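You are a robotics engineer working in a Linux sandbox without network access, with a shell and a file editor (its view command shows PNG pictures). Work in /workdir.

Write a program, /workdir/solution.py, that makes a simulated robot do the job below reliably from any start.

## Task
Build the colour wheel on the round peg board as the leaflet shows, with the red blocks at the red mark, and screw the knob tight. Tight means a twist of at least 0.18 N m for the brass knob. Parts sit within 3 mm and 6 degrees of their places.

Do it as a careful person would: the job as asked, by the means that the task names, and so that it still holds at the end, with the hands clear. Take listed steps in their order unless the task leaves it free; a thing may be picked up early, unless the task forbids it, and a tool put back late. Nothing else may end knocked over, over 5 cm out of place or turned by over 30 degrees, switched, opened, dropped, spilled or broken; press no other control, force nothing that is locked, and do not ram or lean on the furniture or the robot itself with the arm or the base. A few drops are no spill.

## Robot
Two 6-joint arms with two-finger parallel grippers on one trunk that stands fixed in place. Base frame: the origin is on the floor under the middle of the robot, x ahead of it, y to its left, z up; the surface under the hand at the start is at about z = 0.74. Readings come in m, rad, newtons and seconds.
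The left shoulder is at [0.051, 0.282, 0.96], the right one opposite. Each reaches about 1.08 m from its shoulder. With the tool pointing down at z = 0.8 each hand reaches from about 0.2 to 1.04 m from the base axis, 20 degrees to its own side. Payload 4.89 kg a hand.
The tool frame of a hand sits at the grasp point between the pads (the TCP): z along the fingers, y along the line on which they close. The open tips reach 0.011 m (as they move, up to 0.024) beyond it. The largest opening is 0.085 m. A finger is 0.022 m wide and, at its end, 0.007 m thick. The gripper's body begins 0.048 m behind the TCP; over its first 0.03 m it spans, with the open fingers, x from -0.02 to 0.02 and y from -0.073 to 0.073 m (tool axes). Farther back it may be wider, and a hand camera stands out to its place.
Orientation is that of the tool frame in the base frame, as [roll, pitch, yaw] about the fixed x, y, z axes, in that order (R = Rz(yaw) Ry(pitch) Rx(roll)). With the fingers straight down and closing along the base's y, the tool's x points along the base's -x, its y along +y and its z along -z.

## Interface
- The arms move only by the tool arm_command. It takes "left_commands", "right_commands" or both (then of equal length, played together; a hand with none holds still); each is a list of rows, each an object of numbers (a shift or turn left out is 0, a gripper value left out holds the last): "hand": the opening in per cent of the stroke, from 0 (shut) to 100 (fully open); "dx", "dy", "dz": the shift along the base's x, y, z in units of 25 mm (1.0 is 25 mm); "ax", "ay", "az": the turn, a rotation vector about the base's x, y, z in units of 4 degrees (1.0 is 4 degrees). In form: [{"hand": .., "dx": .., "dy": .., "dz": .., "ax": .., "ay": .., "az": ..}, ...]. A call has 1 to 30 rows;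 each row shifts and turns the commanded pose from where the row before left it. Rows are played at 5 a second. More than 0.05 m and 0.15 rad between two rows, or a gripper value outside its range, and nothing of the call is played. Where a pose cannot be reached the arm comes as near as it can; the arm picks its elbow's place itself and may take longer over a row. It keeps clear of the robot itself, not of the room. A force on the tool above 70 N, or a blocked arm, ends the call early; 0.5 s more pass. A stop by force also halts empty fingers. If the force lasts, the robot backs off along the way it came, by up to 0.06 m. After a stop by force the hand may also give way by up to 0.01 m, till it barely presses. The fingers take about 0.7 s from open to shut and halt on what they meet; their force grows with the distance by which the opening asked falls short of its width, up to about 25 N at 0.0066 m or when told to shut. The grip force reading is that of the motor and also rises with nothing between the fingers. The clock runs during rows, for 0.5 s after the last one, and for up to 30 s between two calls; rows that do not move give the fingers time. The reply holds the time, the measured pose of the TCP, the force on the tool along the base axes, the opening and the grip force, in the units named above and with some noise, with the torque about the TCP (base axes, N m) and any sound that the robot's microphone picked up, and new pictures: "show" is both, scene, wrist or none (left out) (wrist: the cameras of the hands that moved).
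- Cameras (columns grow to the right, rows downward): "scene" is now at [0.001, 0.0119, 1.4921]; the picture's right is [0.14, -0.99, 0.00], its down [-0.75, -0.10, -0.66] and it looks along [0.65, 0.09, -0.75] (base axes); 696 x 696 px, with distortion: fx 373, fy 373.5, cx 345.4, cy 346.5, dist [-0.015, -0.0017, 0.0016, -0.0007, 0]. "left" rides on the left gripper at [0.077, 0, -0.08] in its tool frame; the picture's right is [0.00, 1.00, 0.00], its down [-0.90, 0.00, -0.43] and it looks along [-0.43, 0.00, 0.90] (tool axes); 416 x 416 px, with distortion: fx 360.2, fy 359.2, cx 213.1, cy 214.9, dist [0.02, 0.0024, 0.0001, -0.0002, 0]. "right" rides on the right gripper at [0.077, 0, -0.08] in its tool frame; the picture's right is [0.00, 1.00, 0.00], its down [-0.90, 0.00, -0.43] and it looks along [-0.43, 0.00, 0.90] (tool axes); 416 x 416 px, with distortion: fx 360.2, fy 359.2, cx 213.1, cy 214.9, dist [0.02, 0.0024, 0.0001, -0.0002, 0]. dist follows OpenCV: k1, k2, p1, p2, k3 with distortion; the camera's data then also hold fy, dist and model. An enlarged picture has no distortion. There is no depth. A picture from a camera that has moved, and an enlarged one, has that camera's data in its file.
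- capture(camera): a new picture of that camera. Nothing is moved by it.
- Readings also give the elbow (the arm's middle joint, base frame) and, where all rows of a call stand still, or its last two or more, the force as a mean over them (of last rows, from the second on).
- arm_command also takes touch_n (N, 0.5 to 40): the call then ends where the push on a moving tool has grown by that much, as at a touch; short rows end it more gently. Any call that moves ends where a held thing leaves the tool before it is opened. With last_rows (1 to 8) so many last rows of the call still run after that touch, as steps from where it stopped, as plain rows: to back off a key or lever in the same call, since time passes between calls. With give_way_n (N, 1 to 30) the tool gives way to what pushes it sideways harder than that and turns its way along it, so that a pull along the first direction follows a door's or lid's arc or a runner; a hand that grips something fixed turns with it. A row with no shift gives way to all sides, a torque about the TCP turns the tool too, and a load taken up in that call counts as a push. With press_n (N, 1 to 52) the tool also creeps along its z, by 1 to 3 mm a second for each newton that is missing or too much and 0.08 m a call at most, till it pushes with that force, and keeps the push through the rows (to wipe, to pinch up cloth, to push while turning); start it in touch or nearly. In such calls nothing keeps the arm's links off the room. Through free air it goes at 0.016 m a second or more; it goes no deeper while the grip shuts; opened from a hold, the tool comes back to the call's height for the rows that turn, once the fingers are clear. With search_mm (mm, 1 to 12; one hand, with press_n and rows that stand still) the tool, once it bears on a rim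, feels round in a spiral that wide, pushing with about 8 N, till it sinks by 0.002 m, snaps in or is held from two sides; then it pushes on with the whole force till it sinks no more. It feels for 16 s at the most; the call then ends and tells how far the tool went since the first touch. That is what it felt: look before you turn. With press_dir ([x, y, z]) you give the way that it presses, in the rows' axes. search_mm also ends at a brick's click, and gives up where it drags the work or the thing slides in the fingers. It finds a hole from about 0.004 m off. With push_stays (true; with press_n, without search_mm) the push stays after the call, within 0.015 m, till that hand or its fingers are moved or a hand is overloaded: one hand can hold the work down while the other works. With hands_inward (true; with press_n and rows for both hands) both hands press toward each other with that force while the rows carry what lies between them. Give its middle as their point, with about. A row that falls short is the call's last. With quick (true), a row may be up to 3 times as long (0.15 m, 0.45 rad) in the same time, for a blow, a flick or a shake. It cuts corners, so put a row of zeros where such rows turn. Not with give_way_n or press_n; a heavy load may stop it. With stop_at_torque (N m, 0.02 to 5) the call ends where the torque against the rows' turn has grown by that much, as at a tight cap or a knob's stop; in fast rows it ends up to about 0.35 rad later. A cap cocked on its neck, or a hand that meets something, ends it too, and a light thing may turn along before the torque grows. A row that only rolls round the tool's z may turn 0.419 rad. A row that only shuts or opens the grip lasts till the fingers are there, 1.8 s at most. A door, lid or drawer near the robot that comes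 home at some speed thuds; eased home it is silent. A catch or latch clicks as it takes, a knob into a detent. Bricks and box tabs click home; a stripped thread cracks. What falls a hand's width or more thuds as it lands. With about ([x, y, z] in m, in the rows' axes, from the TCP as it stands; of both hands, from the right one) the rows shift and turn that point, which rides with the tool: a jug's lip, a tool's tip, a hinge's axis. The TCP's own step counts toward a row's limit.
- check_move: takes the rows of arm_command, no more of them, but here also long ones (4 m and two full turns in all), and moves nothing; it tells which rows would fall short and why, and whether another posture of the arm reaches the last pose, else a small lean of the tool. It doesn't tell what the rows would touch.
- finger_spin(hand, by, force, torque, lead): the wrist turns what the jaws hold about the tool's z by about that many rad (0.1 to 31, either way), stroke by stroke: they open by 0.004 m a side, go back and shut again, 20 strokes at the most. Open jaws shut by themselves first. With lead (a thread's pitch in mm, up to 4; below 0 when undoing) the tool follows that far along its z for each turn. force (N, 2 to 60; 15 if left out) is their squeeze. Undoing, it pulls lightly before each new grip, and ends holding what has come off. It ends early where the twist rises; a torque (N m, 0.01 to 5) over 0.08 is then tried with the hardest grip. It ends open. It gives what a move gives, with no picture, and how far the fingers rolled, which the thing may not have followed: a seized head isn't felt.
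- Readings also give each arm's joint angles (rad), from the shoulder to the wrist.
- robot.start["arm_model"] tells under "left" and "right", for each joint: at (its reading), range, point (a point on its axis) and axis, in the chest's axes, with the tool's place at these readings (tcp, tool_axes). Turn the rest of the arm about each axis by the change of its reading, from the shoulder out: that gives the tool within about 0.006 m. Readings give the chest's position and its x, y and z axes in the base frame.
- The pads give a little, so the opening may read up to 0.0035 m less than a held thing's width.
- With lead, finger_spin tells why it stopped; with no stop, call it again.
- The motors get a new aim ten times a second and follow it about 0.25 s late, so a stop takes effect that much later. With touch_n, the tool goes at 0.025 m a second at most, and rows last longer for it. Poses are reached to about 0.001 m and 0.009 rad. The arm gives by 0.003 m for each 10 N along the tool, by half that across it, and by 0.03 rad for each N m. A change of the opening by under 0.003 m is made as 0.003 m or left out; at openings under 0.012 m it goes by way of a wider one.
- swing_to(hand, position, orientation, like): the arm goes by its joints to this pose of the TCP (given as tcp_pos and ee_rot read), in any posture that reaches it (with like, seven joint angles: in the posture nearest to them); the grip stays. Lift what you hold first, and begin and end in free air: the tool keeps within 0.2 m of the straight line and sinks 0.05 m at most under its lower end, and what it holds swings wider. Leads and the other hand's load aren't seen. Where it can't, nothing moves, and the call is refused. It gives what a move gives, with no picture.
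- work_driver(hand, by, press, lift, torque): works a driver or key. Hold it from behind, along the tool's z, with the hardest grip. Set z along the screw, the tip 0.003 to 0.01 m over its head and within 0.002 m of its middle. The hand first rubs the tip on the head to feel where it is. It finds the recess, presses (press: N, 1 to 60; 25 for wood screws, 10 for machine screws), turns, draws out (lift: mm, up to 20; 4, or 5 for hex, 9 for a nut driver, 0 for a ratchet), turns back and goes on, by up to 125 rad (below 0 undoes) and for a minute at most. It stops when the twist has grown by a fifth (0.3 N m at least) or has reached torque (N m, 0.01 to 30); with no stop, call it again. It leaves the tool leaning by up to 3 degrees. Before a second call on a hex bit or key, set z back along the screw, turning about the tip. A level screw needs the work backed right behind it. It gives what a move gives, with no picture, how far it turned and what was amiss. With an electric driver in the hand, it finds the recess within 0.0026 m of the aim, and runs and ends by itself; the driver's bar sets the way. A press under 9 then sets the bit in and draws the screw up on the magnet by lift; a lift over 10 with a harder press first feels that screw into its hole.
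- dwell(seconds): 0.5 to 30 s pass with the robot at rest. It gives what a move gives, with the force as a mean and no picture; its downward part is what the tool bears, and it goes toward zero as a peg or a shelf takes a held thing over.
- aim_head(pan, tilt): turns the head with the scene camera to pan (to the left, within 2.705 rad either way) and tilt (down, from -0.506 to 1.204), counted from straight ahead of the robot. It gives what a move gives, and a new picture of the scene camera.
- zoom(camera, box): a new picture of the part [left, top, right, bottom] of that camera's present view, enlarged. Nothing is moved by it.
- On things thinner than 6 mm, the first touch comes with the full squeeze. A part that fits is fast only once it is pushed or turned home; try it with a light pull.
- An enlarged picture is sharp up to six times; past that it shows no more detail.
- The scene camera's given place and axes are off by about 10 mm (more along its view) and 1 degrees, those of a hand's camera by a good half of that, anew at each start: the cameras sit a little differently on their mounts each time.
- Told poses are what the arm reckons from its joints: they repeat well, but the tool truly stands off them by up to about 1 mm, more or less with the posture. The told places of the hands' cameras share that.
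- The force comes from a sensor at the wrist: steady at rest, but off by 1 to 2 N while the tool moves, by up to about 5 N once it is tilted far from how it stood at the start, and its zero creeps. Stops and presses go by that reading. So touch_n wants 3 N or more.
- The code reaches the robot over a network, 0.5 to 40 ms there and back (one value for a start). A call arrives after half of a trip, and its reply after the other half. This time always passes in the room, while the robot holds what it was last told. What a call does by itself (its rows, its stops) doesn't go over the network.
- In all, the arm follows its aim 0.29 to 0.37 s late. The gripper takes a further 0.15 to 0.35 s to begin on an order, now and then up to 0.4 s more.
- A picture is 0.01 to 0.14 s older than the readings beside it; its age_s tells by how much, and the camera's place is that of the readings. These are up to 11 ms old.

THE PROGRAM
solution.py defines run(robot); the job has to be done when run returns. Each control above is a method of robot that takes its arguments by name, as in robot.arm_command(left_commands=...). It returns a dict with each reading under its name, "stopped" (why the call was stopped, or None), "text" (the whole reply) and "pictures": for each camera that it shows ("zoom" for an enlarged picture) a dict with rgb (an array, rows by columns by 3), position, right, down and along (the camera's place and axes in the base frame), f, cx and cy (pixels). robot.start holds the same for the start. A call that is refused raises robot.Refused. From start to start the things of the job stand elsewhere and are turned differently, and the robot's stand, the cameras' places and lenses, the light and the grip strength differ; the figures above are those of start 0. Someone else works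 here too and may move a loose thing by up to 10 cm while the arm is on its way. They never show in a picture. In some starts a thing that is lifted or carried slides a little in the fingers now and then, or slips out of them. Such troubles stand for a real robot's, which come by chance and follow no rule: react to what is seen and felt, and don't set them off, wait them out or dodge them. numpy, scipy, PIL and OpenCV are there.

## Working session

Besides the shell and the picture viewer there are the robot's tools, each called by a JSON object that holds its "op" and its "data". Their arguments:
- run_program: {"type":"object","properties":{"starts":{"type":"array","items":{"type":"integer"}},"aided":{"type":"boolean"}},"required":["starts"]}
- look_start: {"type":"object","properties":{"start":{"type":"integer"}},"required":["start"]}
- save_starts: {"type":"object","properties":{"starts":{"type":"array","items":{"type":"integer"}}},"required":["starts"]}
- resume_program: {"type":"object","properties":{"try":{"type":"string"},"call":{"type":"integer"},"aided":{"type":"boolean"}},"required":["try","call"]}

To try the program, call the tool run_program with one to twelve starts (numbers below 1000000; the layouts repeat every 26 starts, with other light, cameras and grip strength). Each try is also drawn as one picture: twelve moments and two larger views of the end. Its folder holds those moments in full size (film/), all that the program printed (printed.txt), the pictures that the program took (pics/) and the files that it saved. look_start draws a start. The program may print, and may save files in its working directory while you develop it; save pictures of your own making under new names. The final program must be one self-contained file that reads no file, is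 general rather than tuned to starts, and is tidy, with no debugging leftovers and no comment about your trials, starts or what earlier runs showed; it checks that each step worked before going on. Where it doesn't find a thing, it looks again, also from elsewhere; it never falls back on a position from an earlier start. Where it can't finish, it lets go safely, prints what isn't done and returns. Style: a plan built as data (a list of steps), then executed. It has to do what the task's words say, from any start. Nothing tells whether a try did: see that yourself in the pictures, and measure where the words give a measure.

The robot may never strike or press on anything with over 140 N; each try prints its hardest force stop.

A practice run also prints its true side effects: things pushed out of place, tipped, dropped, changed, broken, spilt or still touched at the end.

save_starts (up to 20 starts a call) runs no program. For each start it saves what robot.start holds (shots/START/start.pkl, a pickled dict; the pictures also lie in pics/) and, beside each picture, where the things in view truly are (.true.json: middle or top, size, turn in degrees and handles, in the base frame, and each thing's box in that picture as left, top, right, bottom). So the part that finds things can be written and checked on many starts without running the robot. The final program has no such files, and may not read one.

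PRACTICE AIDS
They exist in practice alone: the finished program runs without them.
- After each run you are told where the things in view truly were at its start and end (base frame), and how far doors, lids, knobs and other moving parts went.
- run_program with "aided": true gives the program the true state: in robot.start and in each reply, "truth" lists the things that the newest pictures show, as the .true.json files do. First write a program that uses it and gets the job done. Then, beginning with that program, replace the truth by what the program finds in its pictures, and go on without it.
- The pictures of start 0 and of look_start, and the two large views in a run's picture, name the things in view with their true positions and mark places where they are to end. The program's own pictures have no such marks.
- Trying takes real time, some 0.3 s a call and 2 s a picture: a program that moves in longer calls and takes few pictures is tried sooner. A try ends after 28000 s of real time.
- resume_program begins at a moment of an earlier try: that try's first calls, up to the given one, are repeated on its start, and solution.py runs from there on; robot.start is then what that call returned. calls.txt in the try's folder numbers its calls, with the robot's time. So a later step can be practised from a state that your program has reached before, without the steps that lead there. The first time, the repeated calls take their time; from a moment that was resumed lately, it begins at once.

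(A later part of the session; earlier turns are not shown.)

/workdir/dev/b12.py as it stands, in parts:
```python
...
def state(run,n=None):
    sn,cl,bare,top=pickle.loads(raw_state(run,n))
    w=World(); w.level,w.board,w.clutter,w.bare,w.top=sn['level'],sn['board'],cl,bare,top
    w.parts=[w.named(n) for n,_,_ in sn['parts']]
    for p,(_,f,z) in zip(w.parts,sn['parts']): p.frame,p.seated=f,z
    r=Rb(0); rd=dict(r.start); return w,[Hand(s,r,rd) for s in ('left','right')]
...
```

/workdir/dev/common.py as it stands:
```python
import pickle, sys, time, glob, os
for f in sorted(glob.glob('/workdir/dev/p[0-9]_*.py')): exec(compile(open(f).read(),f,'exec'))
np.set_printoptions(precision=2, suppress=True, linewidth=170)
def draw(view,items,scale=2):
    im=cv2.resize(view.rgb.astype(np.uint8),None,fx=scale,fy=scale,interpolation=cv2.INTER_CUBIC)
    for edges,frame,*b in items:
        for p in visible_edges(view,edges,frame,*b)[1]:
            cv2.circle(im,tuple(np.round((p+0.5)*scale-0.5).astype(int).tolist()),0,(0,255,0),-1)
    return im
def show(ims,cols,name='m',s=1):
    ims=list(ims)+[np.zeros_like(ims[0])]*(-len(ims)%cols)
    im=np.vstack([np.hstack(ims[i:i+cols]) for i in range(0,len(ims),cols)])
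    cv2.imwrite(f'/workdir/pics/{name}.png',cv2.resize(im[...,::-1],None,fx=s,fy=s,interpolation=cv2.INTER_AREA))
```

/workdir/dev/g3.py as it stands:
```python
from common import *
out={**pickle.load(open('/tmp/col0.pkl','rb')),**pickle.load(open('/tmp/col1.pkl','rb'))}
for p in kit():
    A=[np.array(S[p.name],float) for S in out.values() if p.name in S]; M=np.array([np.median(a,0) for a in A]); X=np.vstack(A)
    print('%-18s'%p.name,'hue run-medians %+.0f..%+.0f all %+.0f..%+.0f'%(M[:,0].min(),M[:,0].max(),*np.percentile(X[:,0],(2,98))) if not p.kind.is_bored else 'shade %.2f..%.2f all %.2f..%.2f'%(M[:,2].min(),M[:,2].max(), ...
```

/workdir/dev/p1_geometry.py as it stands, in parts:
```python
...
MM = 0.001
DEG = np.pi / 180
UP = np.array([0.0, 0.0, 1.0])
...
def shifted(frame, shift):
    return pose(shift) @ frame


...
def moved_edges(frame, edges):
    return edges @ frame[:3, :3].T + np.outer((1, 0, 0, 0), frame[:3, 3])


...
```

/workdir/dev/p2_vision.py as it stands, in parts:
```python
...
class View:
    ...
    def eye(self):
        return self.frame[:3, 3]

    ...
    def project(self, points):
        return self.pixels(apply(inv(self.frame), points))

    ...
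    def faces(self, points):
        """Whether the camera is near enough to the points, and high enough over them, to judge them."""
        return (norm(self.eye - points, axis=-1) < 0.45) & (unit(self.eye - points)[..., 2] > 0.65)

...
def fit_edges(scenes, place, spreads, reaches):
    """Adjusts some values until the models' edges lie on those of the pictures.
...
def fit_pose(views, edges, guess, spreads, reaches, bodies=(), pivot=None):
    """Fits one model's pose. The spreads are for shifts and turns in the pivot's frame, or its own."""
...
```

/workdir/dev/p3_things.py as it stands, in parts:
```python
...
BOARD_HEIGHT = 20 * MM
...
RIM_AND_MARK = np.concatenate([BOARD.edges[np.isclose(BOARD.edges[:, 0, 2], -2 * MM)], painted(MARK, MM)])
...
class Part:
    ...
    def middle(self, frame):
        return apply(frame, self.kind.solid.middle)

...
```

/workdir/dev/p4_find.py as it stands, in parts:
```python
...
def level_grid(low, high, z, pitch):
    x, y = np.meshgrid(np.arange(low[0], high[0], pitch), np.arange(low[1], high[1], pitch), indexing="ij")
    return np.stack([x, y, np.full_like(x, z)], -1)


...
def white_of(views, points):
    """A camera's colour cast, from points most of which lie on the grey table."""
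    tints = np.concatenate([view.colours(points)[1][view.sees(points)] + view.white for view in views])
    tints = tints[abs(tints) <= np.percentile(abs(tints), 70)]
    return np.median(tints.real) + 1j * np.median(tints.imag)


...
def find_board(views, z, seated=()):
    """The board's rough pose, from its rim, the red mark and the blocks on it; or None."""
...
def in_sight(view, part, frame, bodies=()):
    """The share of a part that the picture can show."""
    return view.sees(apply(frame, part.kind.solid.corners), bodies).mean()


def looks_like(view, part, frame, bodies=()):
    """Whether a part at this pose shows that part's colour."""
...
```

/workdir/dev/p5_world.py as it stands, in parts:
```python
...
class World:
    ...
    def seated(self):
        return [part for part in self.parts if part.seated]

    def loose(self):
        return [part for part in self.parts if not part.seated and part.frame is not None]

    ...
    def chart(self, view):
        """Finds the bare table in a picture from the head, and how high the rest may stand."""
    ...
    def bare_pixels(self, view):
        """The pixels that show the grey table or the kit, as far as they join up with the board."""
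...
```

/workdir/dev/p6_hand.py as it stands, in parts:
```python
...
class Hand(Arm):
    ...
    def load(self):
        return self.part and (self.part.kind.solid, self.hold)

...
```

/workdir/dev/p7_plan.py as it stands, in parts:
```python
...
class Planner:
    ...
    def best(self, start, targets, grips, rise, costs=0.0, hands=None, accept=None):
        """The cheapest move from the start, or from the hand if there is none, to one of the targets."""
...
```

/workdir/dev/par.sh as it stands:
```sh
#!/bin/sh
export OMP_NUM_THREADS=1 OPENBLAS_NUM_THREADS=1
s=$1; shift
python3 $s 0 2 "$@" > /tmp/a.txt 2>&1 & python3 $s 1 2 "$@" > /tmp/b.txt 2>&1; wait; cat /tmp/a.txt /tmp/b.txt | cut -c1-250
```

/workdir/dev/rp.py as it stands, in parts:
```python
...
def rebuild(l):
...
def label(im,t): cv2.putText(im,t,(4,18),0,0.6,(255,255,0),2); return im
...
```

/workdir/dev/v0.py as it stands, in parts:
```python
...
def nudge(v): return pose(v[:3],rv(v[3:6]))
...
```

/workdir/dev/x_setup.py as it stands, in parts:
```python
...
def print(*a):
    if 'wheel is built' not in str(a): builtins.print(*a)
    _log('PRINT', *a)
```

{"op": "run_program", "data": {"starts": [78,79,80,81,82,83,84,85,86,87,88,89]}}

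```text
start 78: the program ran to its end; ended at 99 s after 70 calls; force stops 0; side effects: none; picture: runs/029_start78/film.png
truly, at the start (base frame, m): round peg board middle [0.854, 0.179, 0.79], turned -88.0 degrees; deep red block middle [0.643, 0.291, 0.749], turned 172.0 degrees; deep orange block middle [0.736, 0.362, 0.749], turned 87.0 degrees; deep yellow block middle [0.927, 0.499, 0.749], turned -74.0 degrees; deep green block middle [0.841, 0.369, 0.749], turned -78.0 degrees; deep teal block middle [0.831, 0.511, 0.749], turned -77.0 degrees; deep blue block middle [0.67, 0.537, 0.749], turned -1.0 degrees; deep purple block middle [0.656, 0.41, 0.749], turned 135.0 degrees; deep pink block middle [0.967, 0.405, 0.749], turned -164.0 degrees; pale red block middle [0.98, -0.136, 0.755], turned 89.0 degrees; pale orange block middle [0.987, -0.044, 0.755], turned -126.0 degrees; pale yellow block middle [0.64, -0.121, 0.755], turned 95.0 degrees; pale green block middle [0.836, -0.115, 0.755], turned -109.0 degrees; pale teal block middle [0.878, -0.012, 0.755], turned -68.0 degrees; pale blue block middle [0.653, 0.135, 0.755], turned 87.0 degrees; pale purple block middle [0.705, 0.01, 0.755], turned -79.0 degrees
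truly, at the end (base frame, m): round peg board middle [0.854, 0.179, 0.79], turned -88.0 degrees; deep red block middle [0.643, 0.291, 0.749], turned 172.0 degrees; deep orange block middle [0.736, 0.362, 0.749], turned 87.0 degrees; deep yellow block middle [0.927, 0.499, 0.749], turned -74.0 degrees; deep green block middle [0.841, 0.369, 0.749], turned -78.0 degrees; deep teal block middle [0.831, 0.511, 0.749], turned -77.0 degrees; deep blue block middle [0.67, 0.537, 0.749], turned -1.0 degrees; deep purple block middle [0.656, 0.41, 0.749], turned 135.0 degrees; deep pink block middle [0.967, 0.405, 0.749], turned -164.0 degrees; pale red block middle [0.98, -0.136, 0.755], turned 89.0 degrees; pale orange block middle [0.987, -0.044, 0.755], turned -126.0 degrees; pale yellow block middle [0.64, -0.121, 0.755], turned 95.0 degrees; pale green block middle [0.836, -0.115, 0.755], turned -109.0 degrees; pale teal block middle [0.878, -0.012, 0.755], turned -68.0 degrees; pale blue block middle [0.653, 0.135, 0.755], turned 87.0 degrees; pale purple block middle [0.705, 0.01, 0.755], turned -79.0 degrees
setup only; not found: []
cpu 23 s, robot 98 s, 70 calls

start 79: the program ran to its end; ended at 102 s after 70 calls; force stops 0; side effects: none; picture: runs/029_start79/film.png
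truly, at the start (base frame, m): round peg board middle [0.852, 0.175, 0.79], turned -93.0 degrees; deep red block middle [0.653, 0.365, 0.749], turned -4.0 degrees; deep orange block middle [0.858, 0.42, 0.749], turned -88.0 degrees; deep yellow block middle [1.045, 0.53, 0.749], turned -7.0 degrees; deep green block middle [0.773, 0.372, 0.749], turned -164.0 degrees; deep teal block middle [0.85, 0.52, 0.749], turned 91.0 degrees; deep blue block middle [0.661, 0.465, 0.749], turned -116.0 degrees; deep purple block middle [0.755, 0.493, 0.749], turned -89.0 degrees; deep pink block middle [0.956, 0.401, 0.749], turned -179.0 degrees; pale red block middle [0.992, -0.111, 0.755], turned 70.0 degrees; pale orange block middle [0.94, -0.033, 0.755], turned -103.0 degrees; pale yellow block middle [0.638, -0.044, 0.755], turned 160.0 degrees; pale green block middle [0.731, -0.098, 0.755], turned -129.0 degrees; pale teal block middle [0.776, -0.025, 0.755], turned 91.0 degrees; pale blue block middle [0.718, -0.003, 0.755], turned 69.0 degrees; pale purple block middle [0.851, -0.001, 0.755], turned 12.0 degrees
truly, at the end (base frame, m): round peg board middle [0.852, 0.175, 0.79], turned -93.0 degrees; deep red block middle [0.653, 0.365, 0.749], turned -4.0 degrees; deep orange block middle [0.858, 0.42, 0.749], turned -88.0 degrees; deep yellow block middle [1.045, 0.53, 0.749], turned -7.0 degrees; deep green block middle [0.773, 0.372, 0.749], turned -164.0 degrees; deep teal block middle [0.85, 0.52, 0.749], turned 91.0 degrees; deep blue block middle [0.661, 0.465, 0.749], turned -116.0 degrees; deep purple block middle [0.755, 0.493, 0.749], turned -89.0 degrees; deep pink block middle [0.956, 0.401, 0.749], turned -179.0 degrees; pale red block middle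 [0.992, -0.111, 0.755], turned 70.0 degrees; pale orange block middle [0.94, -0.033, 0.755], turned -103.0 degrees; pale yellow block middle [0.638, -0.044, 0.755], turned 160.0 degrees; pale green block middle [0.731, -0.098, 0.755], turned -129.0 degrees; pale teal block middle [0.776, -0.025, 0.755], turned 91.0 degrees; pale blue block middle [0.718, -0.003, 0.755], turned 69.0 degrees; pale purple block middle [0.851, -0.001, 0.755], turned 12.0 degrees
setup only; not found: []
cpu 23 s, robot 101 s, 70 calls

start 80: the program ran to its end; ended at 93 s after 70 calls; force stops 0; side effects: none; picture: runs/029_start80/film.png
truly, at the start (base frame, m): round peg board middle [0.839, 0.012, 0.79], turned -90.0 degrees; deep red block middle [0.657, 0.091, 0.749], turned -62.0 degrees; deep orange block middle [0.737, 0.21, 0.749], turned 21.0 degrees; deep yellow block middle [1.038, 0.324, 0.749], turned 144.0 degrees; deep green block middle [0.819, 0.22, 0.749], turned -93.0 degrees; deep teal block middle [0.85, 0.362, 0.749], turned -62.0 degrees; deep blue block middle [0.644, 0.284, 0.749], turned 173.0 degrees; deep purple block middle [0.75, 0.338, 0.749], turned -62.0 degrees; deep pink block middle [1.012, 0.221, 0.749], turned -139.0 degrees; pale red block middle [0.899, -0.302, 0.755], turned 123.0 degrees; pale orange block middle [0.942, -0.223, 0.755], turned 46.0 degrees; pale yellow block middle [0.631, -0.263, 0.755], turned 8.0 degrees; pale green block middle [0.696, -0.164, 0.755], turned -95.0 degrees; pale teal block middle [0.75, -0.193, 0.755], turned -97.0 degrees; pale blue block middle [0.655, -0.01, 0.755], turned -114.0 degrees; pale purple block middle [0.876, -0.179, 0.755], turned -91.0 degrees
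truly, at the end (base frame, m): round peg board middle [0.839, 0.012, 0.79], turned -90.0 degrees; deep red block middle [0.657, 0.091, 0.749], turned -62.0 degrees; deep orange block middle [0.737, 0.21, 0.749], turned 21.0 degrees; deep yellow block middle [1.038, 0.324, 0.749], turned 144.0 degrees; deep green block middle [0.819, 0.22, 0.749], turned -93.0 degrees; deep teal block middle [0.85, 0.362, 0.749], turned -62.0 degrees; deep blue block middle [0.644, 0.284, 0.749], turned 173.0 degrees; deep purple block middle [0.75, 0.338, 0.749], turned -62.0 degrees; deep pink block middle [1.012, 0.221, 0.749], turned -139.0 degrees; pale red block middle [0.899, -0.302, 0.755], turned 123.0 degrees; pale orange block middle [0.942, -0.223, 0.755], turned 46.0 degrees; pale yellow block middle [0.631, -0.263, 0.755], turned 8.0 degrees; pale green block middle [0.696, -0.164, 0.755], turned -95.0 degrees; pale teal block middle [0.75, -0.193, 0.755], turned -97.0 degrees; pale blue block middle [0.655, -0.01, 0.755], turned -114.0 degrees; pale purple block middle [0.876, -0.179, 0.755], turned -91.0 degrees
setup only; not found: []
cpu 23 s, robot 92 s, 70 calls

start 81: the program ran to its end; ended at 181 s after 139 calls; force stops 0; side effects: none; picture: runs/029_start81/film.png
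truly, at the start (base frame, m): round peg board middle [0.907, 0.13, 0.79], turned -90.0 degrees; deep red block middle [0.7, 0.159, 0.749], turned 48.0 degrees; deep orange block middle [0.806, 0.316, 0.749], turned -99.0 degrees; deep yellow block middle [0.978, 0.477, 0.749], turned -107.0 degrees; deep green block middle [0.867, 0.322, 0.749], turned -85.0 degrees; deep teal block middle [0.898, 0.469, 0.749], turned -64.0 degrees; deep blue block middle [0.721, 0.369, 0.749], turned 34.0 degrees; deep purple block middle [0.791, 0.48, 0.749], turned -100.0 degrees; deep pink block middle [0.999, 0.345, 0.749], turned -5.0 degrees; pale red block middle [1.012, -0.153, 0.755], turned 97.0 degrees; pale orange block middle [0.967, -0.085, 0.755], turned -88.0 degrees; pale yellow block middle [0.661, -0.057, 0.755], turned -50.0 degrees; pale green block middle [0.825, -0.173, 0.755], turned -111.0 degrees; pale teal block middle [0.792, -0.074, 0.755], turned -79.0 degrees; pale blue block middle [0.725, 0.077, 0.755], turned -165.0 degrees; pale purple block middle [0.876, -0.091, 0.755], turned -107.0 degrees
truly, at the end (base frame, m): round peg board middle [0.907, 0.13, 0.79], turned -90.0 degrees; deep red block middle [0.7, 0.159, 0.749], turned 48.0 degrees; deep orange block middle [0.806, 0.316, 0.749], turned -99.0 degrees; deep yellow block middle [0.978, 0.477, 0.749], turned -107.0 degrees; deep green block middle [0.867, 0.322, 0.749], turned -85.0 degrees; deep teal block middle [0.898, 0.469, 0.749], turned -64.0 degrees; deep blue block middle [0.721, 0.369, 0.749], turned 34.0 degrees; deep purple block middle [0.791, 0.48, 0.749], turned -100.0 degrees; deep pink block middle [0.999, 0.345, 0.749], turned -5.0 degrees; pale red block middle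 [1.012, -0.153, 0.755], turned 97.0 degrees; pale orange block middle [0.967, -0.085, 0.755], turned -88.0 degrees; pale yellow block middle [0.661, -0.057, 0.755], turned -50.0 degrees; pale green block middle [0.825, -0.173, 0.755], turned -111.0 degrees; pale teal block middle [0.792, -0.074, 0.755], turned -79.0 degrees; pale blue block middle [0.725, 0.077, 0.755], turned -165.0 degrees; pale purple block middle [0.876, -0.091, 0.755], turned -107.0 degrees
setup only; not found: []
cpu 36 s, robot 180 s, 139 calls

start 82: the program ran to its end; ended at 96 s after 70 calls; force stops 0; side effects: none; picture: runs/029_start82/film.png
truly, at the start (base frame, m): round peg board middle [0.877, 0.063, 0.79], turned -90.0 degrees; deep red block middle [0.694, 0.172, 0.749], turned -24.0 degrees; deep orange block middle [0.701, 0.272, 0.749], turned -65.0 degrees; deep yellow block middle [1.019, 0.358, 0.749], turned 2.0 degrees; deep green block middle [0.805, 0.267, 0.749], turned -89.0 degrees; deep teal block middle [0.884, 0.36, 0.749], turned -77.0 degrees; deep blue block middle [0.689, 0.405, 0.749], turned -133.0 degrees; deep purple block middle [0.807, 0.374, 0.749], turned -105.0 degrees; deep pink block middle [0.926, 0.259, 0.749], turned -27.0 degrees; pale red block middle [1.012, -0.209, 0.755], turned 137.0 degrees; pale orange block middle [0.989, -0.117, 0.755], turned 123.0 degrees; pale yellow block middle [0.725, -0.173, 0.755], turned 0.0 degrees; pale green block middle [0.815, -0.232, 0.755], turned -43.0 degrees; pale teal block middle [0.814, -0.099, 0.755], turned 94.0 degrees; pale blue block middle [0.725, -0.115, 0.755], turned -88.0 degrees; pale purple block middle [0.915, -0.132, 0.755], turned 3.0 degrees
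truly, at the end (base frame, m): round peg board middle [0.877, 0.063, 0.79], turned -90.0 degrees; deep red block middle [0.694, 0.172, 0.749], turned -24.0 degrees; deep orange block middle [0.701, 0.272, 0.749], turned -65.0 degrees; deep yellow block middle [1.019, 0.358, 0.749], turned 2.0 degrees; deep green block middle [0.805, 0.267, 0.749], turned -89.0 degrees; deep teal block middle [0.884, 0.36, 0.749], turned -77.0 degrees; deep blue block middle [0.689, 0.405, 0.749], turned -133.0 degrees; deep purple block middle [0.807, 0.374, 0.749], turned -105.0 degrees; deep pink block middle [0.926, 0.259, 0.749], turned -27.0 degrees; pale red block middle [1.012, -0.209, 0.755], turned 137.0 degrees; pale orange block middle [0.989, -0.117, 0.755], turned 123.0 degrees; pale yellow block middle [0.725, -0.173, 0.755], turned 0.0 degrees; pale green block middle [0.815, -0.232, 0.755], turned -43.0 degrees; pale teal block middle [0.814, -0.099, 0.755], turned 94.0 degrees; pale blue block middle [0.725, -0.115, 0.755], turned -88.0 degrees; pale purple block middle [0.915, -0.132, 0.755], turned 3.0 degrees
setup only; not found: []
cpu 23 s, robot 94 s, 70 calls

start 83: the program ran to its end; ended at 94 s after 68 calls; force stops 0; side effects: none; picture: runs/029_start83/film.png
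truly, at the start (base frame, m): round peg board middle [0.862, 0.047, 0.79], turned 90.0 degrees; deep red block middle [0.668, 0.152, 0.749], turned 12.0 degrees; deep orange block middle [0.717, 0.243, 0.749], turned -103.0 degrees; deep yellow block middle [0.971, 0.329, 0.749], turned 32.0 degrees; deep green block middle [0.802, 0.229, 0.749], turned -93.0 degrees; deep teal block middle [0.876, 0.385, 0.749], turned -111.0 degrees; deep blue block middle [0.648, 0.376, 0.749], turned 16.0 degrees; deep purple block middle [0.745, 0.362, 0.749], turned -90.0 degrees; deep pink block middle [0.895, 0.221, 0.749], turned -164.0 degrees; pale red block middle [0.981, -0.178, 0.755], turned -76.0 degrees; pale orange block middle [0.891, -0.126, 0.755], turned -173.0 degrees; pale yellow block middle [0.7, -0.091, 0.755], turned 113.0 degrees; pale green block middle [0.681, -0.213, 0.755], turned 94.0 degrees; pale teal block middle [0.742, -0.193, 0.755], turned -80.0 degrees; pale blue block middle [0.702, -0.017, 0.755], turned -95.0 degrees; pale purple block middle [0.817, -0.166, 0.755], turned 97.0 degrees
truly, at the end (base frame, m): round peg board middle [0.862, 0.047, 0.79], turned 90.0 degrees; deep red block middle [0.668, 0.152, 0.749], turned 12.0 degrees; deep orange block middle [0.717, 0.243, 0.749], turned -103.0 degrees; deep yellow block middle [0.971, 0.329, 0.749], turned 32.0 degrees; deep green block middle [0.802, 0.229, 0.749], turned -93.0 degrees; deep teal block middle [0.876, 0.385, 0.749], turned -111.0 degrees; deep blue block middle [0.648, 0.376, 0.749], turned 16.0 degrees; deep purple block middle [0.745, 0.362, 0.749], turned -90.0 degrees; deep pink block middle [0.895, 0.221, 0.749], turned -164.0 degrees; pale red block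 middle [0.981, -0.178, 0.755], turned -76.0 degrees; pale orange block middle [0.891, -0.126, 0.755], turned -173.0 degrees; pale yellow block middle [0.7, -0.091, 0.755], turned 113.0 degrees; pale green block middle [0.681, -0.213, 0.755], turned 94.0 degrees; pale teal block middle [0.742, -0.193, 0.755], turned -80.0 degrees; pale blue block middle [0.702, -0.017, 0.755], turned -95.0 degrees; pale purple block middle [0.817, -0.166, 0.755], turned 97.0 degrees
setup only; not found: []
cpu 23 s, robot 93 s, 68 calls

start 84: the program ran to its end; ended at 94 s after 70 calls; force stops 0; side effects: none; picture: runs/029_start84/film.png
truly, at the start (base frame, m): round peg board middle [0.858, 0.008, 0.79], turned -94.0 degrees; deep red block middle [0.65, 0.062, 0.749], turned -121.0 degrees; deep orange block middle [0.714, 0.204, 0.749], turned -50.0 degrees; deep yellow block middle [0.955, 0.327, 0.749], turned 171.0 degrees; deep green block middle [0.826, 0.241, 0.749], turned 162.0 degrees; deep teal block middle [0.838, 0.352, 0.749], turned -75.0 degrees; deep blue block middle [0.641, 0.311, 0.749], turned 60.0 degrees; deep purple block middle [0.757, 0.368, 0.749], turned 97.0 degrees; deep pink block middle [0.919, 0.235, 0.749], turned 97.0 degrees; pale red block middle [0.927, -0.237, 0.755], turned 154.0 degrees; pale orange block middle [0.937, -0.169, 0.755], turned -83.0 degrees; pale yellow block middle [0.69, -0.377, 0.755], turned -37.0 degrees; pale green block middle [0.751, -0.29, 0.755], turned -20.0 degrees; pale teal block middle [0.718, -0.211, 0.755], turned -37.0 degrees; pale blue block middle [0.66, -0.087, 0.755], turned 73.0 degrees; pale purple block middle [0.801, -0.168, 0.755], turned -85.0 degrees
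truly, at the end (base frame, m): round peg board middle [0.858, 0.008, 0.79], turned -94.0 degrees; deep red block middle [0.65, 0.062, 0.749], turned -121.0 degrees; deep orange block middle [0.714, 0.204, 0.749], turned -50.0 degrees; deep yellow block middle [0.955, 0.327, 0.749], turned 171.0 degrees; deep green block middle [0.826, 0.241, 0.749], turned 162.0 degrees; deep teal block middle [0.838, 0.352, 0.749], turned -75.0 degrees; deep blue block middle [0.641, 0.311, 0.749], turned 60.0 degrees; deep purple block middle [0.757, 0.368, 0.749], turned 97.0 degrees; deep pink block middle [0.919, 0.235, 0.749], turned 97.0 degrees; pale red block middle [0.927, -0.237, 0.755], turned 154.0 degrees; pale orange block middle [0.937, -0.169, 0.755], turned -83.0 degrees; pale yellow block middle [0.69, -0.377, 0.755], turned -37.0 degrees; pale green block middle [0.751, -0.29, 0.755], turned -20.0 degrees; pale teal block middle [0.718, -0.211, 0.755], turned -37.0 degrees; pale blue block middle [0.66, -0.087, 0.755], turned 73.0 degrees; pale purple block middle [0.801, -0.168, 0.755], turned -85.0 degrees
setup only; not found: []
cpu 22 s, robot 93 s, 70 calls

start 85: the program ran to its end; ended at 103 s after 74 calls; force stops 0; side effects: none; picture: runs/029_start85/film.png
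truly, at the start (base frame, m): round peg board middle [0.85, 0.115, 0.79], turned 179.0 degrees; deep red block middle [0.673, 0.211, 0.749], turned -97.0 degrees; deep orange block middle [0.734, 0.335, 0.749], turned -80.0 degrees; deep yellow block middle [1.068, 0.373, 0.749], turned -95.0 degrees; deep green block middle [0.829, 0.333, 0.749], turned -39.0 degrees; deep teal block middle [0.872, 0.428, 0.749], turned 16.0 degrees; deep blue block middle [0.651, 0.446, 0.749], turned 112.0 degrees; deep purple block middle [0.747, 0.456, 0.749], turned -65.0 degrees; deep pink block middle [0.974, 0.33, 0.749], turned -72.0 degrees; pale red block middle [0.91, -0.181, 0.755], turned 40.0 degrees; pale orange block middle [0.915, -0.086, 0.755], turned -109.0 degrees; pale yellow block middle [0.692, -0.207, 0.755], turned 46.0 degrees; pale green block middle [0.76, -0.167, 0.755], turned -97.0 degrees; pale teal block middle [0.753, -0.049, 0.755], turned -82.0 degrees; pale blue block middle [0.65, -0.081, 0.755], turned -40.0 degrees; pale purple block middle [0.837, -0.153, 0.755], turned -86.0 degrees
truly, at the end (base frame, m): round peg board middle [0.85, 0.115, 0.79], turned 179.0 degrees; deep red block middle [0.673, 0.211, 0.749], turned -97.0 degrees; deep orange block middle [0.734, 0.335, 0.749], turned -80.0 degrees; deep yellow block middle [1.068, 0.373, 0.749], turned -95.0 degrees; deep green block middle [0.829, 0.333, 0.749], turned -39.0 degrees; deep teal block middle [0.872, 0.428, 0.749], turned 16.0 degrees; deep blue block middle [0.651, 0.446, 0.749], turned 112.0 degrees; deep purple block middle [0.747, 0.456, 0.749], turned -65.0 degrees; deep pink block middle [0.974, 0.33, 0.749], turned -72.0 degrees; pale red block middle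 [0.91, -0.181, 0.755], turned 40.0 degrees; pale orange block middle [0.915, -0.086, 0.755], turned -109.0 degrees; pale yellow block middle [0.692, -0.207, 0.755], turned 46.0 degrees; pale green block middle [0.76, -0.167, 0.755], turned -97.0 degrees; pale teal block middle [0.753, -0.049, 0.755], turned -82.0 degrees; pale blue block middle [0.65, -0.081, 0.755], turned -40.0 degrees; pale purple block middle [0.837, -0.153, 0.755], turned -86.0 degrees
setup only; not found: []
cpu 25 s, robot 102 s, 74 calls

start 86: the program ran to its end; ended at 96 s after 70 calls; force stops 0; side effects: none; picture: runs/029_start86/film.png
truly, at the start (base frame, m): round peg board middle [0.832, 0.176, 0.79], turned -89.0 degrees; deep red block middle [0.639, 0.327, 0.749], turned -171.0 degrees; deep orange block middle [0.768, 0.357, 0.749], turned 84.0 degrees; deep yellow block middle [0.953, 0.53, 0.749], turned 32.0 degrees; deep green block middle [0.843, 0.423, 0.749], turned -84.0 degrees; deep teal block middle [0.861, 0.535, 0.749], turned 108.0 degrees; deep blue block middle [0.663, 0.43, 0.749], turned -89.0 degrees; deep purple block middle [0.761, 0.456, 0.749], turned 172.0 degrees; deep pink block middle [0.949, 0.384, 0.749], turned 100.0 degrees; pale red block middle [1.035, -0.084, 0.755], turned -67.0 degrees; pale orange block middle [0.974, -0.004, 0.755], turned 178.0 degrees; pale yellow block middle [0.682, -0.097, 0.755], turned 73.0 degrees; pale green block middle [0.77, -0.055, 0.755], turned -37.0 degrees; pale teal block middle [0.739, 0.019, 0.755], turned 172.0 degrees; pale blue block middle [0.639, 0.086, 0.755], turned -147.0 degrees; pale purple block middle [0.902, -0.03, 0.755], turned 67.0 degrees
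truly, at the end (base frame, m): round peg board middle [0.832, 0.176, 0.79], turned -89.0 degrees; deep red block middle [0.639, 0.327, 0.749], turned -171.0 degrees; deep orange block middle [0.768, 0.357, 0.749], turned 84.0 degrees; deep yellow block middle [0.953, 0.53, 0.749], turned 32.0 degrees; deep green block middle [0.843, 0.423, 0.749], turned -84.0 degrees; deep teal block middle [0.861, 0.535, 0.749], turned 108.0 degrees; deep blue block middle [0.663, 0.43, 0.749], turned -89.0 degrees; deep purple block middle [0.761, 0.456, 0.749], turned 172.0 degrees; deep pink block middle [0.949, 0.384, 0.749], turned 100.0 degrees; pale red block middle [1.035, -0.084, 0.755], turned -67.0 degrees; pale orange block middle [0.974, -0.004, 0.755], turned 178.0 degrees; pale yellow block middle [0.682, -0.097, 0.755], turned 73.0 degrees; pale green block middle [0.77, -0.055, 0.755], turned -37.0 degrees; pale teal block middle [0.739, 0.019, 0.755], turned 172.0 degrees; pale blue block middle [0.639, 0.086, 0.755], turned -147.0 degrees; pale purple block middle [0.902, -0.03, 0.755], turned 67.0 degrees
setup only; not found: []
cpu 23 s, robot 95 s, 70 calls

start 87: the program ran to its end; ended at 94 s after 70 calls; force stops 0; side effects: none; picture: runs/029_start87/film.png
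truly, at the start (base frame, m): round peg board middle [0.83, 0.22, 0.79], turned -90.0 degrees; deep red block middle [0.665, 0.299, 0.749], turned -77.0 degrees; deep orange block middle [0.746, 0.411, 0.749], turned 116.0 degrees; deep yellow block middle [0.929, 0.557, 0.749], turned -134.0 degrees; deep green block middle [0.827, 0.413, 0.749], turned -90.0 degrees; deep teal block middle [0.834, 0.536, 0.749], turned -95.0 degrees; deep blue block middle [0.674, 0.543, 0.749], turned -112.0 degrees; deep purple block middle [0.648, 0.427, 0.749], turned -107.0 degrees; deep pink block middle [0.946, 0.44, 0.749], turned 113.0 degrees; pale red block middle [0.906, 0.038, 0.755], turned -76.0 degrees; pale orange block middle [0.979, -0.031, 0.755], turned -3.0 degrees; pale yellow block middle [0.698, -0.107, 0.755], turned 58.0 degrees; pale green block middle [0.691, -0.018, 0.755], turned -34.0 degrees; pale teal block middle [0.757, -0.01, 0.755], turned -100.0 degrees; pale blue block middle [0.662, 0.104, 0.755], turned 77.0 degrees; pale purple block middle [0.84, 0.047, 0.755], turned -91.0 degrees
truly, at the end (base frame, m): round peg board middle [0.83, 0.22, 0.79], turned -90.0 degrees; deep red block middle [0.665, 0.299, 0.749], turned -77.0 degrees; deep orange block middle [0.746, 0.411, 0.749], turned 116.0 degrees; deep yellow block middle [0.929, 0.557, 0.749], turned -134.0 degrees; deep green block middle [0.827, 0.413, 0.749], turned -90.0 degrees; deep teal block middle [0.834, 0.536, 0.749], turned -95.0 degrees; deep blue block middle [0.674, 0.543, 0.749], turned -112.0 degrees; deep purple block middle [0.648, 0.427, 0.749], turned -107.0 degrees; deep pink block middle [0.946, 0.44, 0.749], turned 113.0 degrees; pale red block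 middle [0.906, 0.038, 0.755], turned -76.0 degrees; pale orange block middle [0.979, -0.031, 0.755], turned -3.0 degrees; pale yellow block middle [0.698, -0.107, 0.755], turned 58.0 degrees; pale green block middle [0.691, -0.018, 0.755], turned -34.0 degrees; pale teal block middle [0.757, -0.01, 0.755], turned -100.0 degrees; pale blue block middle [0.662, 0.104, 0.755], turned 77.0 degrees; pale purple block middle [0.84, 0.047, 0.755], turned -91.0 degrees
setup only; not found: []
cpu 23 s, robot 93 s, 70 calls

start 88: the program ran to its end; ended at 100 s after 70 calls; force stops 0; side effects: none; picture: runs/029_start88/film.png
truly, at the start (base frame, m): round peg board middle [0.816, 0.158, 0.79], turned -88.0 degrees; deep red block middle [0.637, 0.406, 0.749], turned -33.0 degrees; deep orange block middle [0.639, 0.25, 0.749], turned -103.0 degrees; deep yellow block middle [0.985, 0.492, 0.749], turned 17.0 degrees; deep green block middle [0.853, 0.355, 0.749], turned 94.0 degrees; deep teal block middle [0.852, 0.499, 0.749], turned -62.0 degrees; deep blue block middle [0.653, 0.528, 0.749], turned -49.0 degrees; deep purple block middle [0.727, 0.392, 0.749], turned -95.0 degrees; deep pink block middle [0.935, 0.351, 0.749], turned -92.0 degrees; pale red block middle [1.016, -0.052, 0.755], turned -96.0 degrees; pale orange block middle [0.958, -0.044, 0.755], turned -102.0 degrees; pale yellow block middle [0.668, -0.085, 0.755], turned 105.0 degrees; pale green block middle [0.728, -0.135, 0.755], turned -95.0 degrees; pale teal block middle [0.728, -0.021, 0.755], turned 174.0 degrees; pale blue block middle [0.607, 0.152, 0.755], turned -145.0 degrees; pale purple block middle [0.843, -0.028, 0.755], turned 167.0 degrees
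truly, at the end (base frame, m): round peg board middle [0.816, 0.158, 0.79], turned -88.0 degrees; deep red block middle [0.637, 0.406, 0.749], turned -33.0 degrees; deep orange block middle [0.639, 0.25, 0.749], turned -103.0 degrees; deep yellow block middle [0.985, 0.492, 0.749], turned 17.0 degrees; deep green block middle [0.853, 0.355, 0.749], turned 94.0 degrees; deep teal block middle [0.852, 0.499, 0.749], turned -62.0 degrees; deep blue block middle [0.653, 0.528, 0.749], turned -49.0 degrees; deep purple block middle [0.727, 0.392, 0.749], turned -95.0 degrees; deep pink block middle [0.935, 0.351, 0.749], turned -92.0 degrees; pale red block middle [1.016, -0.052, 0.755], turned -96.0 degrees; pale orange block middle [0.958, -0.044, 0.755], turned -102.0 degrees; pale yellow block middle [0.668, -0.085, 0.755], turned 105.0 degrees; pale green block middle [0.728, -0.135, 0.755], turned -95.0 degrees; pale teal block middle [0.728, -0.021, 0.755], turned 174.0 degrees; pale blue block middle [0.607, 0.152, 0.755], turned -145.0 degrees; pale purple block middle [0.843, -0.028, 0.755], turned 167.0 degrees
setup only; not found: []
cpu 24 s, robot 98 s, 70 calls

start 89: the program ran to its end; ended at 94 s after 70 calls; force stops 0; side effects: none; picture: runs/029_start89/film.png
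truly, at the start (base frame, m): round peg board middle [0.854, 0.153, 0.79], turned -93.0 degrees; deep red block middle [0.657, 0.339, 0.749], turned -162.0 degrees; deep orange block middle [0.776, 0.341, 0.749], turned -80.0 degrees; deep yellow block middle [0.955, 0.486, 0.749], turned -20.0 degrees; deep green block middle [0.855, 0.385, 0.749], turned -97.0 degrees; deep teal block middle [0.841, 0.478, 0.749], turned 10.0 degrees; deep blue block middle [0.655, 0.432, 0.749], turned -157.0 degrees; deep purple block middle [0.743, 0.449, 0.749], turned -101.0 degrees; deep pink block middle [0.956, 0.367, 0.749], turned -37.0 degrees; pale red block middle [0.883, -0.202, 0.755], turned -21.0 degrees; pale orange block middle [0.909, -0.102, 0.755], turned -78.0 degrees; pale yellow block middle [0.644, -0.221, 0.755], turned 118.0 degrees; pale green block middle [0.661, -0.097, 0.755], turned 70.0 degrees; pale teal block middle [0.752, -0.066, 0.755], turned 171.0 degrees; pale blue block middle [0.652, 0.006, 0.755], turned 84.0 degrees; pale purple block middle [0.84, -0.067, 0.755], turned 85.0 degrees
truly, at the end (base frame, m): round peg board middle [0.854, 0.153, 0.79], turned -93.0 degrees; deep red block middle [0.657, 0.339, 0.749], turned -162.0 degrees; deep orange block middle [0.776, 0.341, 0.749], turned -80.0 degrees; deep yellow block middle [0.955, 0.486, 0.749], turned -20.0 degrees; deep green block middle [0.855, 0.385, 0.749], turned -97.0 degrees; deep teal block middle [0.841, 0.478, 0.749], turned 10.0 degrees; deep blue block middle [0.655, 0.432, 0.749], turned -157.0 degrees; deep purple block middle [0.743, 0.449, 0.749], turned -101.0 degrees; deep pink block middle [0.956, 0.367, 0.749], turned -37.0 degrees; pale red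 block middle [0.883, -0.202, 0.755], turned -21.0 degrees; pale orange block middle [0.909, -0.102, 0.755], turned -78.0 degrees; pale yellow block middle [0.644, -0.221, 0.755], turned 118.0 degrees; pale green block middle [0.661, -0.097, 0.755], turned 70.0 degrees; pale teal block middle [0.752, -0.066, 0.755], turned 171.0 degrees; pale blue block middle [0.652, 0.006, 0.755], turned 84.0 degrees; pale purple block middle [0.84, -0.067, 0.755], turned 85.0 degrees
setup only; not found: []
cpu 24 s, robot 93 s, 70 calls
```

```bash
cd /workdir/dev; cat > h6.py <<'E'
"""discover margins in the first sweep: h6.py k n prefix"""
from b12 import *
R=[d.split('/')[-1] for d in sorted(glob.glob('/workdir/runs/'+sys.argv[3]+'*'))]
for run in R[int(sys.argv[1])::int(sys.argv[2])]:
    L=load(run); S=pickle.load(open('/workdir/runs/%s/states.pkl'%run,'rb')); W=state(run,min(S))[0]; best={}
    H=[l for l in L if l['cam']!='scene'][14:34]
    for l in H:
        if l['n']>min(S): break
        w,v,_=rebuild(l)
        for p in W.loose():
            if v.faces(p.middle(p.frame)) and in_sight(v,p,p.frame)>.8:
                f=fit_pose([v],p.kind.solid.edges,p.frame,(8*MM,8*MM,0,0,0,0 if p.kind.is_round else 10*DEG),(7,4,2,1.5))
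                best.setdefault(p.name,[]).append((round(f.support,2),bool(looks_like(v,p,p.frame)),l['n']))
    out=[]
    for p in W.parts:
        b=max([s for s,k,n in best.get(p.name,[]) if k],default=0)
        if b<(0.62 if p.kind.is_bored else .78)+.07: out.append((p.name,[(float(a),b,c) for a,b,c in best.get(p.name,[])]))
    print(run,out,flush=True)
E
./par.sh h6.py 029; ./par.sh g2.py 029 >/dev/null; python3 g3.py
```

```text
029_start78 [('brass knob', [(0.72, True, 65), (0.78, True, 67)])]
029_start80 [('deep green block', [(0.84, True, 48)]), ('pale green block', [(0.83, True, 59)])]
029_start82 [('black hub', [(0.67, True, 67)])]
029_start84 []
029_start86 [('deep teal block', [(0.84, True, 42), (0.78, True, 48)]), ('deep blue block', [(0.84, True, 46)])]
029_start88 [('deep red block', [(0.83, True, 40), (0.84, True, 46)]), ('deep blue block', [(0.85, True, 40), (0.83, True, 46)])]
029_start79 [('deep teal block', [(0.85, True, 40), (0.83, True, 42), (0.78, True, 48)])]
029_start81 [('black hub', []), ('white disc', [])]
029_start83 [('deep green block', [(0.84, True, 46), (0.85, True, 48)]), ('deep blue block', [(0.84, True, 40), (0.74, True, 46)])]
029_start85 [('black hub', [(0.68, True, 69)])]
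029_start87 [('deep purple block', [(0.81, True, 46)])]
029_start89 []
deep red block     hue run-medians -3..-1 all -4..-1 | str 1.11..1.26 all 0.97..1.26 | like 1.00 worst run 1.00
deep orange block  hue run-medians -8..+3 all -7..+4 | str 0.86..1.58 all 0.90..1.57 | like 1.00 worst run 1.00
deep yellow block  hue run-medians -2..-0 all -2..-0 | str 2.03..2.52 all 2.04..2.75 | like 1.00 worst run 1.00
deep green block   hue run-medians +4..+11 all +4..+10 | str 0.69..0.82 all 0.69..0.82 | like 1.00 worst run 1.00
deep teal block    hue run-medians +1..+2 all +1..+2 | str 1.13..1.32 all 1.14..1.31 | like 1.00 worst run 1.00
deep blue block    hue run-medians -1..+2 all -1..+4 | str 0.94..1.11 all 0.81..1.13 | like 1.00 worst run 1.00
deep purple block  hue run-medians -2..+3 all -2..+3 | str 0.69..0.85 all 0.65..0.86 | like 1.00 worst run 1.00
deep pink block    hue run-medians -0..+1 all -0..+1 | str 1.01..1.07 all 1.02..1.07 | like 1.00 worst run 1.00
pale red block     hue run-medians +5..+7 all +5..+8 | str 0.43..0.54 all 0.39..0.55 | like 1.00 worst run 1.00
pale orange block  hue run-medians +1..+5 all +1..+6 | str 0.46..0.55 all 0.43..0.55 | like 1.00 worst run 1.00
pale yellow block  hue run-medians -5..-3 all -5..-3 | str 0.34..0.43 all 0.33..0.43 | like 1.00 worst run 1.00
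pale green block   hue run-medians -10..-1 all -9..-2 | str 0.27..0.31 all 0.27..0.31 | like 1.00 worst run 1.00
pale teal block    hue run-medians -1..+3 all -1..+4 | str 0.32..0.43 all 0.30..0.43 | like 1.00 worst run 1.00
pale blue block    hue run-medians -3..-2 all -3..-2 | str 0.37..0.43 all 0.35..0.43 | like 1.00 worst run 1.00
pale purple block  hue run-medians -4..-2 all -5..-2 | str 0.31..0.33 all 0.30..0.33 | like 1.00 worst run 1.00
pale pink block    hue run-medians -1..+7 all -1..+7 | str 0.26..0.31 all 0.26..0.31 | like 1.00 worst run 1.00
black hub          shade 0.40..0.40 all 0.40..0.40 | str 0.08..0.08 all 0.08..0.08 | like 1.00 worst run 1.00
grey disc          shade 0.90..0.97 all 0.90..0.96 | str 0.04..0.07 all 0.04..0.07 | like 1.00 worst run 1.00
white disc         shade 1.46..1.60 all 1.46..1.63 | str 0.01..0.03 all 0.01..0.02 | like 1.00 worst run 1.00
brass knob         hue run-medians +0..+1 all +0..+1 | str 1.38..1.49 all 1.36..1.48 | like 1.00 worst run 1.00
```

```bash
cd /workdir/dev; cat > h7.py <<'E'
"""replay charts: h7.py run"""
from b12 import *
L=load(sys.argv[1]); ims=[]
Z=[l for l in L if l['cam']=='scene'][1::2]
for l in Z[1:]:
    w,view,_=rebuild(l); point=w.board[:3,3]-BOARD_HEIGHT*UP
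    view.white=white_of([view],level_grid(point-(.15,.4,0),point+(.15,.4,0),point[2],.01).reshape(-1,3))
    seen=find_board([view],w.board[2,3],w.seated()); camera=view.told if seen is None else shifted(view.told,(w.board-seen)[:3,3])
    edges=np.concatenate([moved_edges(w.board,RIM_AND_MARK)]+[moved_edges(p.frame,p.kind.solid.edges[::2]) for p in w.loose()])
    fit_edges([(view,edges,())],lambda v:[(camera@nudge(v),np.eye(4))],[.01,.01,.02]+[DEG]*3,(22,16,10,6,3,2)); w.chart(view)
    im=view.rgb.astype(np.uint8).copy(); cv2.drawContours(im,cv2.findContours(w.bare_pixels(view),1,1)[0],-1,(0,255,0),1)
    for p in view.project(w.clutter[w.clutter[:,2]<w.level+.001]): cv2.circle(im,tuple(p.round().astype(int).tolist()),1,(255,0,0),-1)
    ims.append(label(im,str(l['n']))); print(l['n'],view.white,w.top.min(0),w.top.max(0))
print([(l['n'],l['cam'][0],np.round(l['state'][l['cam']+'_tcp_pos'][:2],2).tolist()) for l in L if l['cam']!='scene'][14:50])
show(ims,min(len(ims),2))
E
python3 h7.py 029_start81
```

```text
6 (0.04090404510497958+0.03735573674504433j) [ 0.63 -0.1   0.74] [1.29 0.53 0.74]
23 (0.042475223541258655+0.03845728911921453j) [ 0.65 -0.1   0.74] [1.31 0.53 0.74]
65 (0.042137503623961514+0.037901454256746625j) [ 0.65 -0.52  0.74] [1.31 0.53 0.74]
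105 (0.04205274581909069+0.038162647087735646j) [ 0.65 -0.52  0.74] [1.31 0.53 0.74]
139 (0.04187929630279452+0.038081914758157254j) [ 0.65 -0.52  0.74] [1.31 0.53 0.74]
[(40, 'l', [0.65, 0.53]), (42, 'l', [0.84, 0.53]), (44, 'l', [0.95, 0.52]), (46, 'l', [0.64, 0.31]), (48, 'l', [0.83, 0.31]), (50, 'l', [0.96, 0.38]), (52, 'l', [0.66, 0.15]), (54, 'l', [0.83, 0.14]), (56, 'l', [0.95, 0.17]), (58, 'l', [0.66, -0.04]), (60, 'l', [0.82, -0.05]), (62, 'l', [0.96, -0.01]), (67, 'l', [0.64, 0.53]), (69, 'l', [0.83, 0.53]), (71, 'l', [0.99, 0.52]), (73, 'l', [0.64, 0.34]), (75, 'l', [0.83, 0.34]), (77, 'l', [0.99, 0.32]), (79, 'l', [0.64, 0.14]), (81, 'l', [0.83, 0.14]), (83, 'l', [0.99, 0.17]), (85, 'l', [0.66, -0.02]), (87, 'l', [0.85, -0.02]), (89, 'l', [0.97, -0.02]), (92, 'r', [0.65, -0.28]), (94, 'r', [0.84, -0.28]), (96, 'r', [0.98, -0.24]), (98, 'r', [0.64, -0.44]), (100, 'r', [0.83, -0.46]), (102, 'r', [0.99, -0.44]), (107, 'l', [0.68, 0.51]), (109, 'l', [0.87, 0.51]), (111, 'l', [1.02, 0.5]), (113, 'l', [0.68, 0.32]), (115, 'l', [0.87, 0.32]), (117, 'l', [1.01, 0.32])]
```

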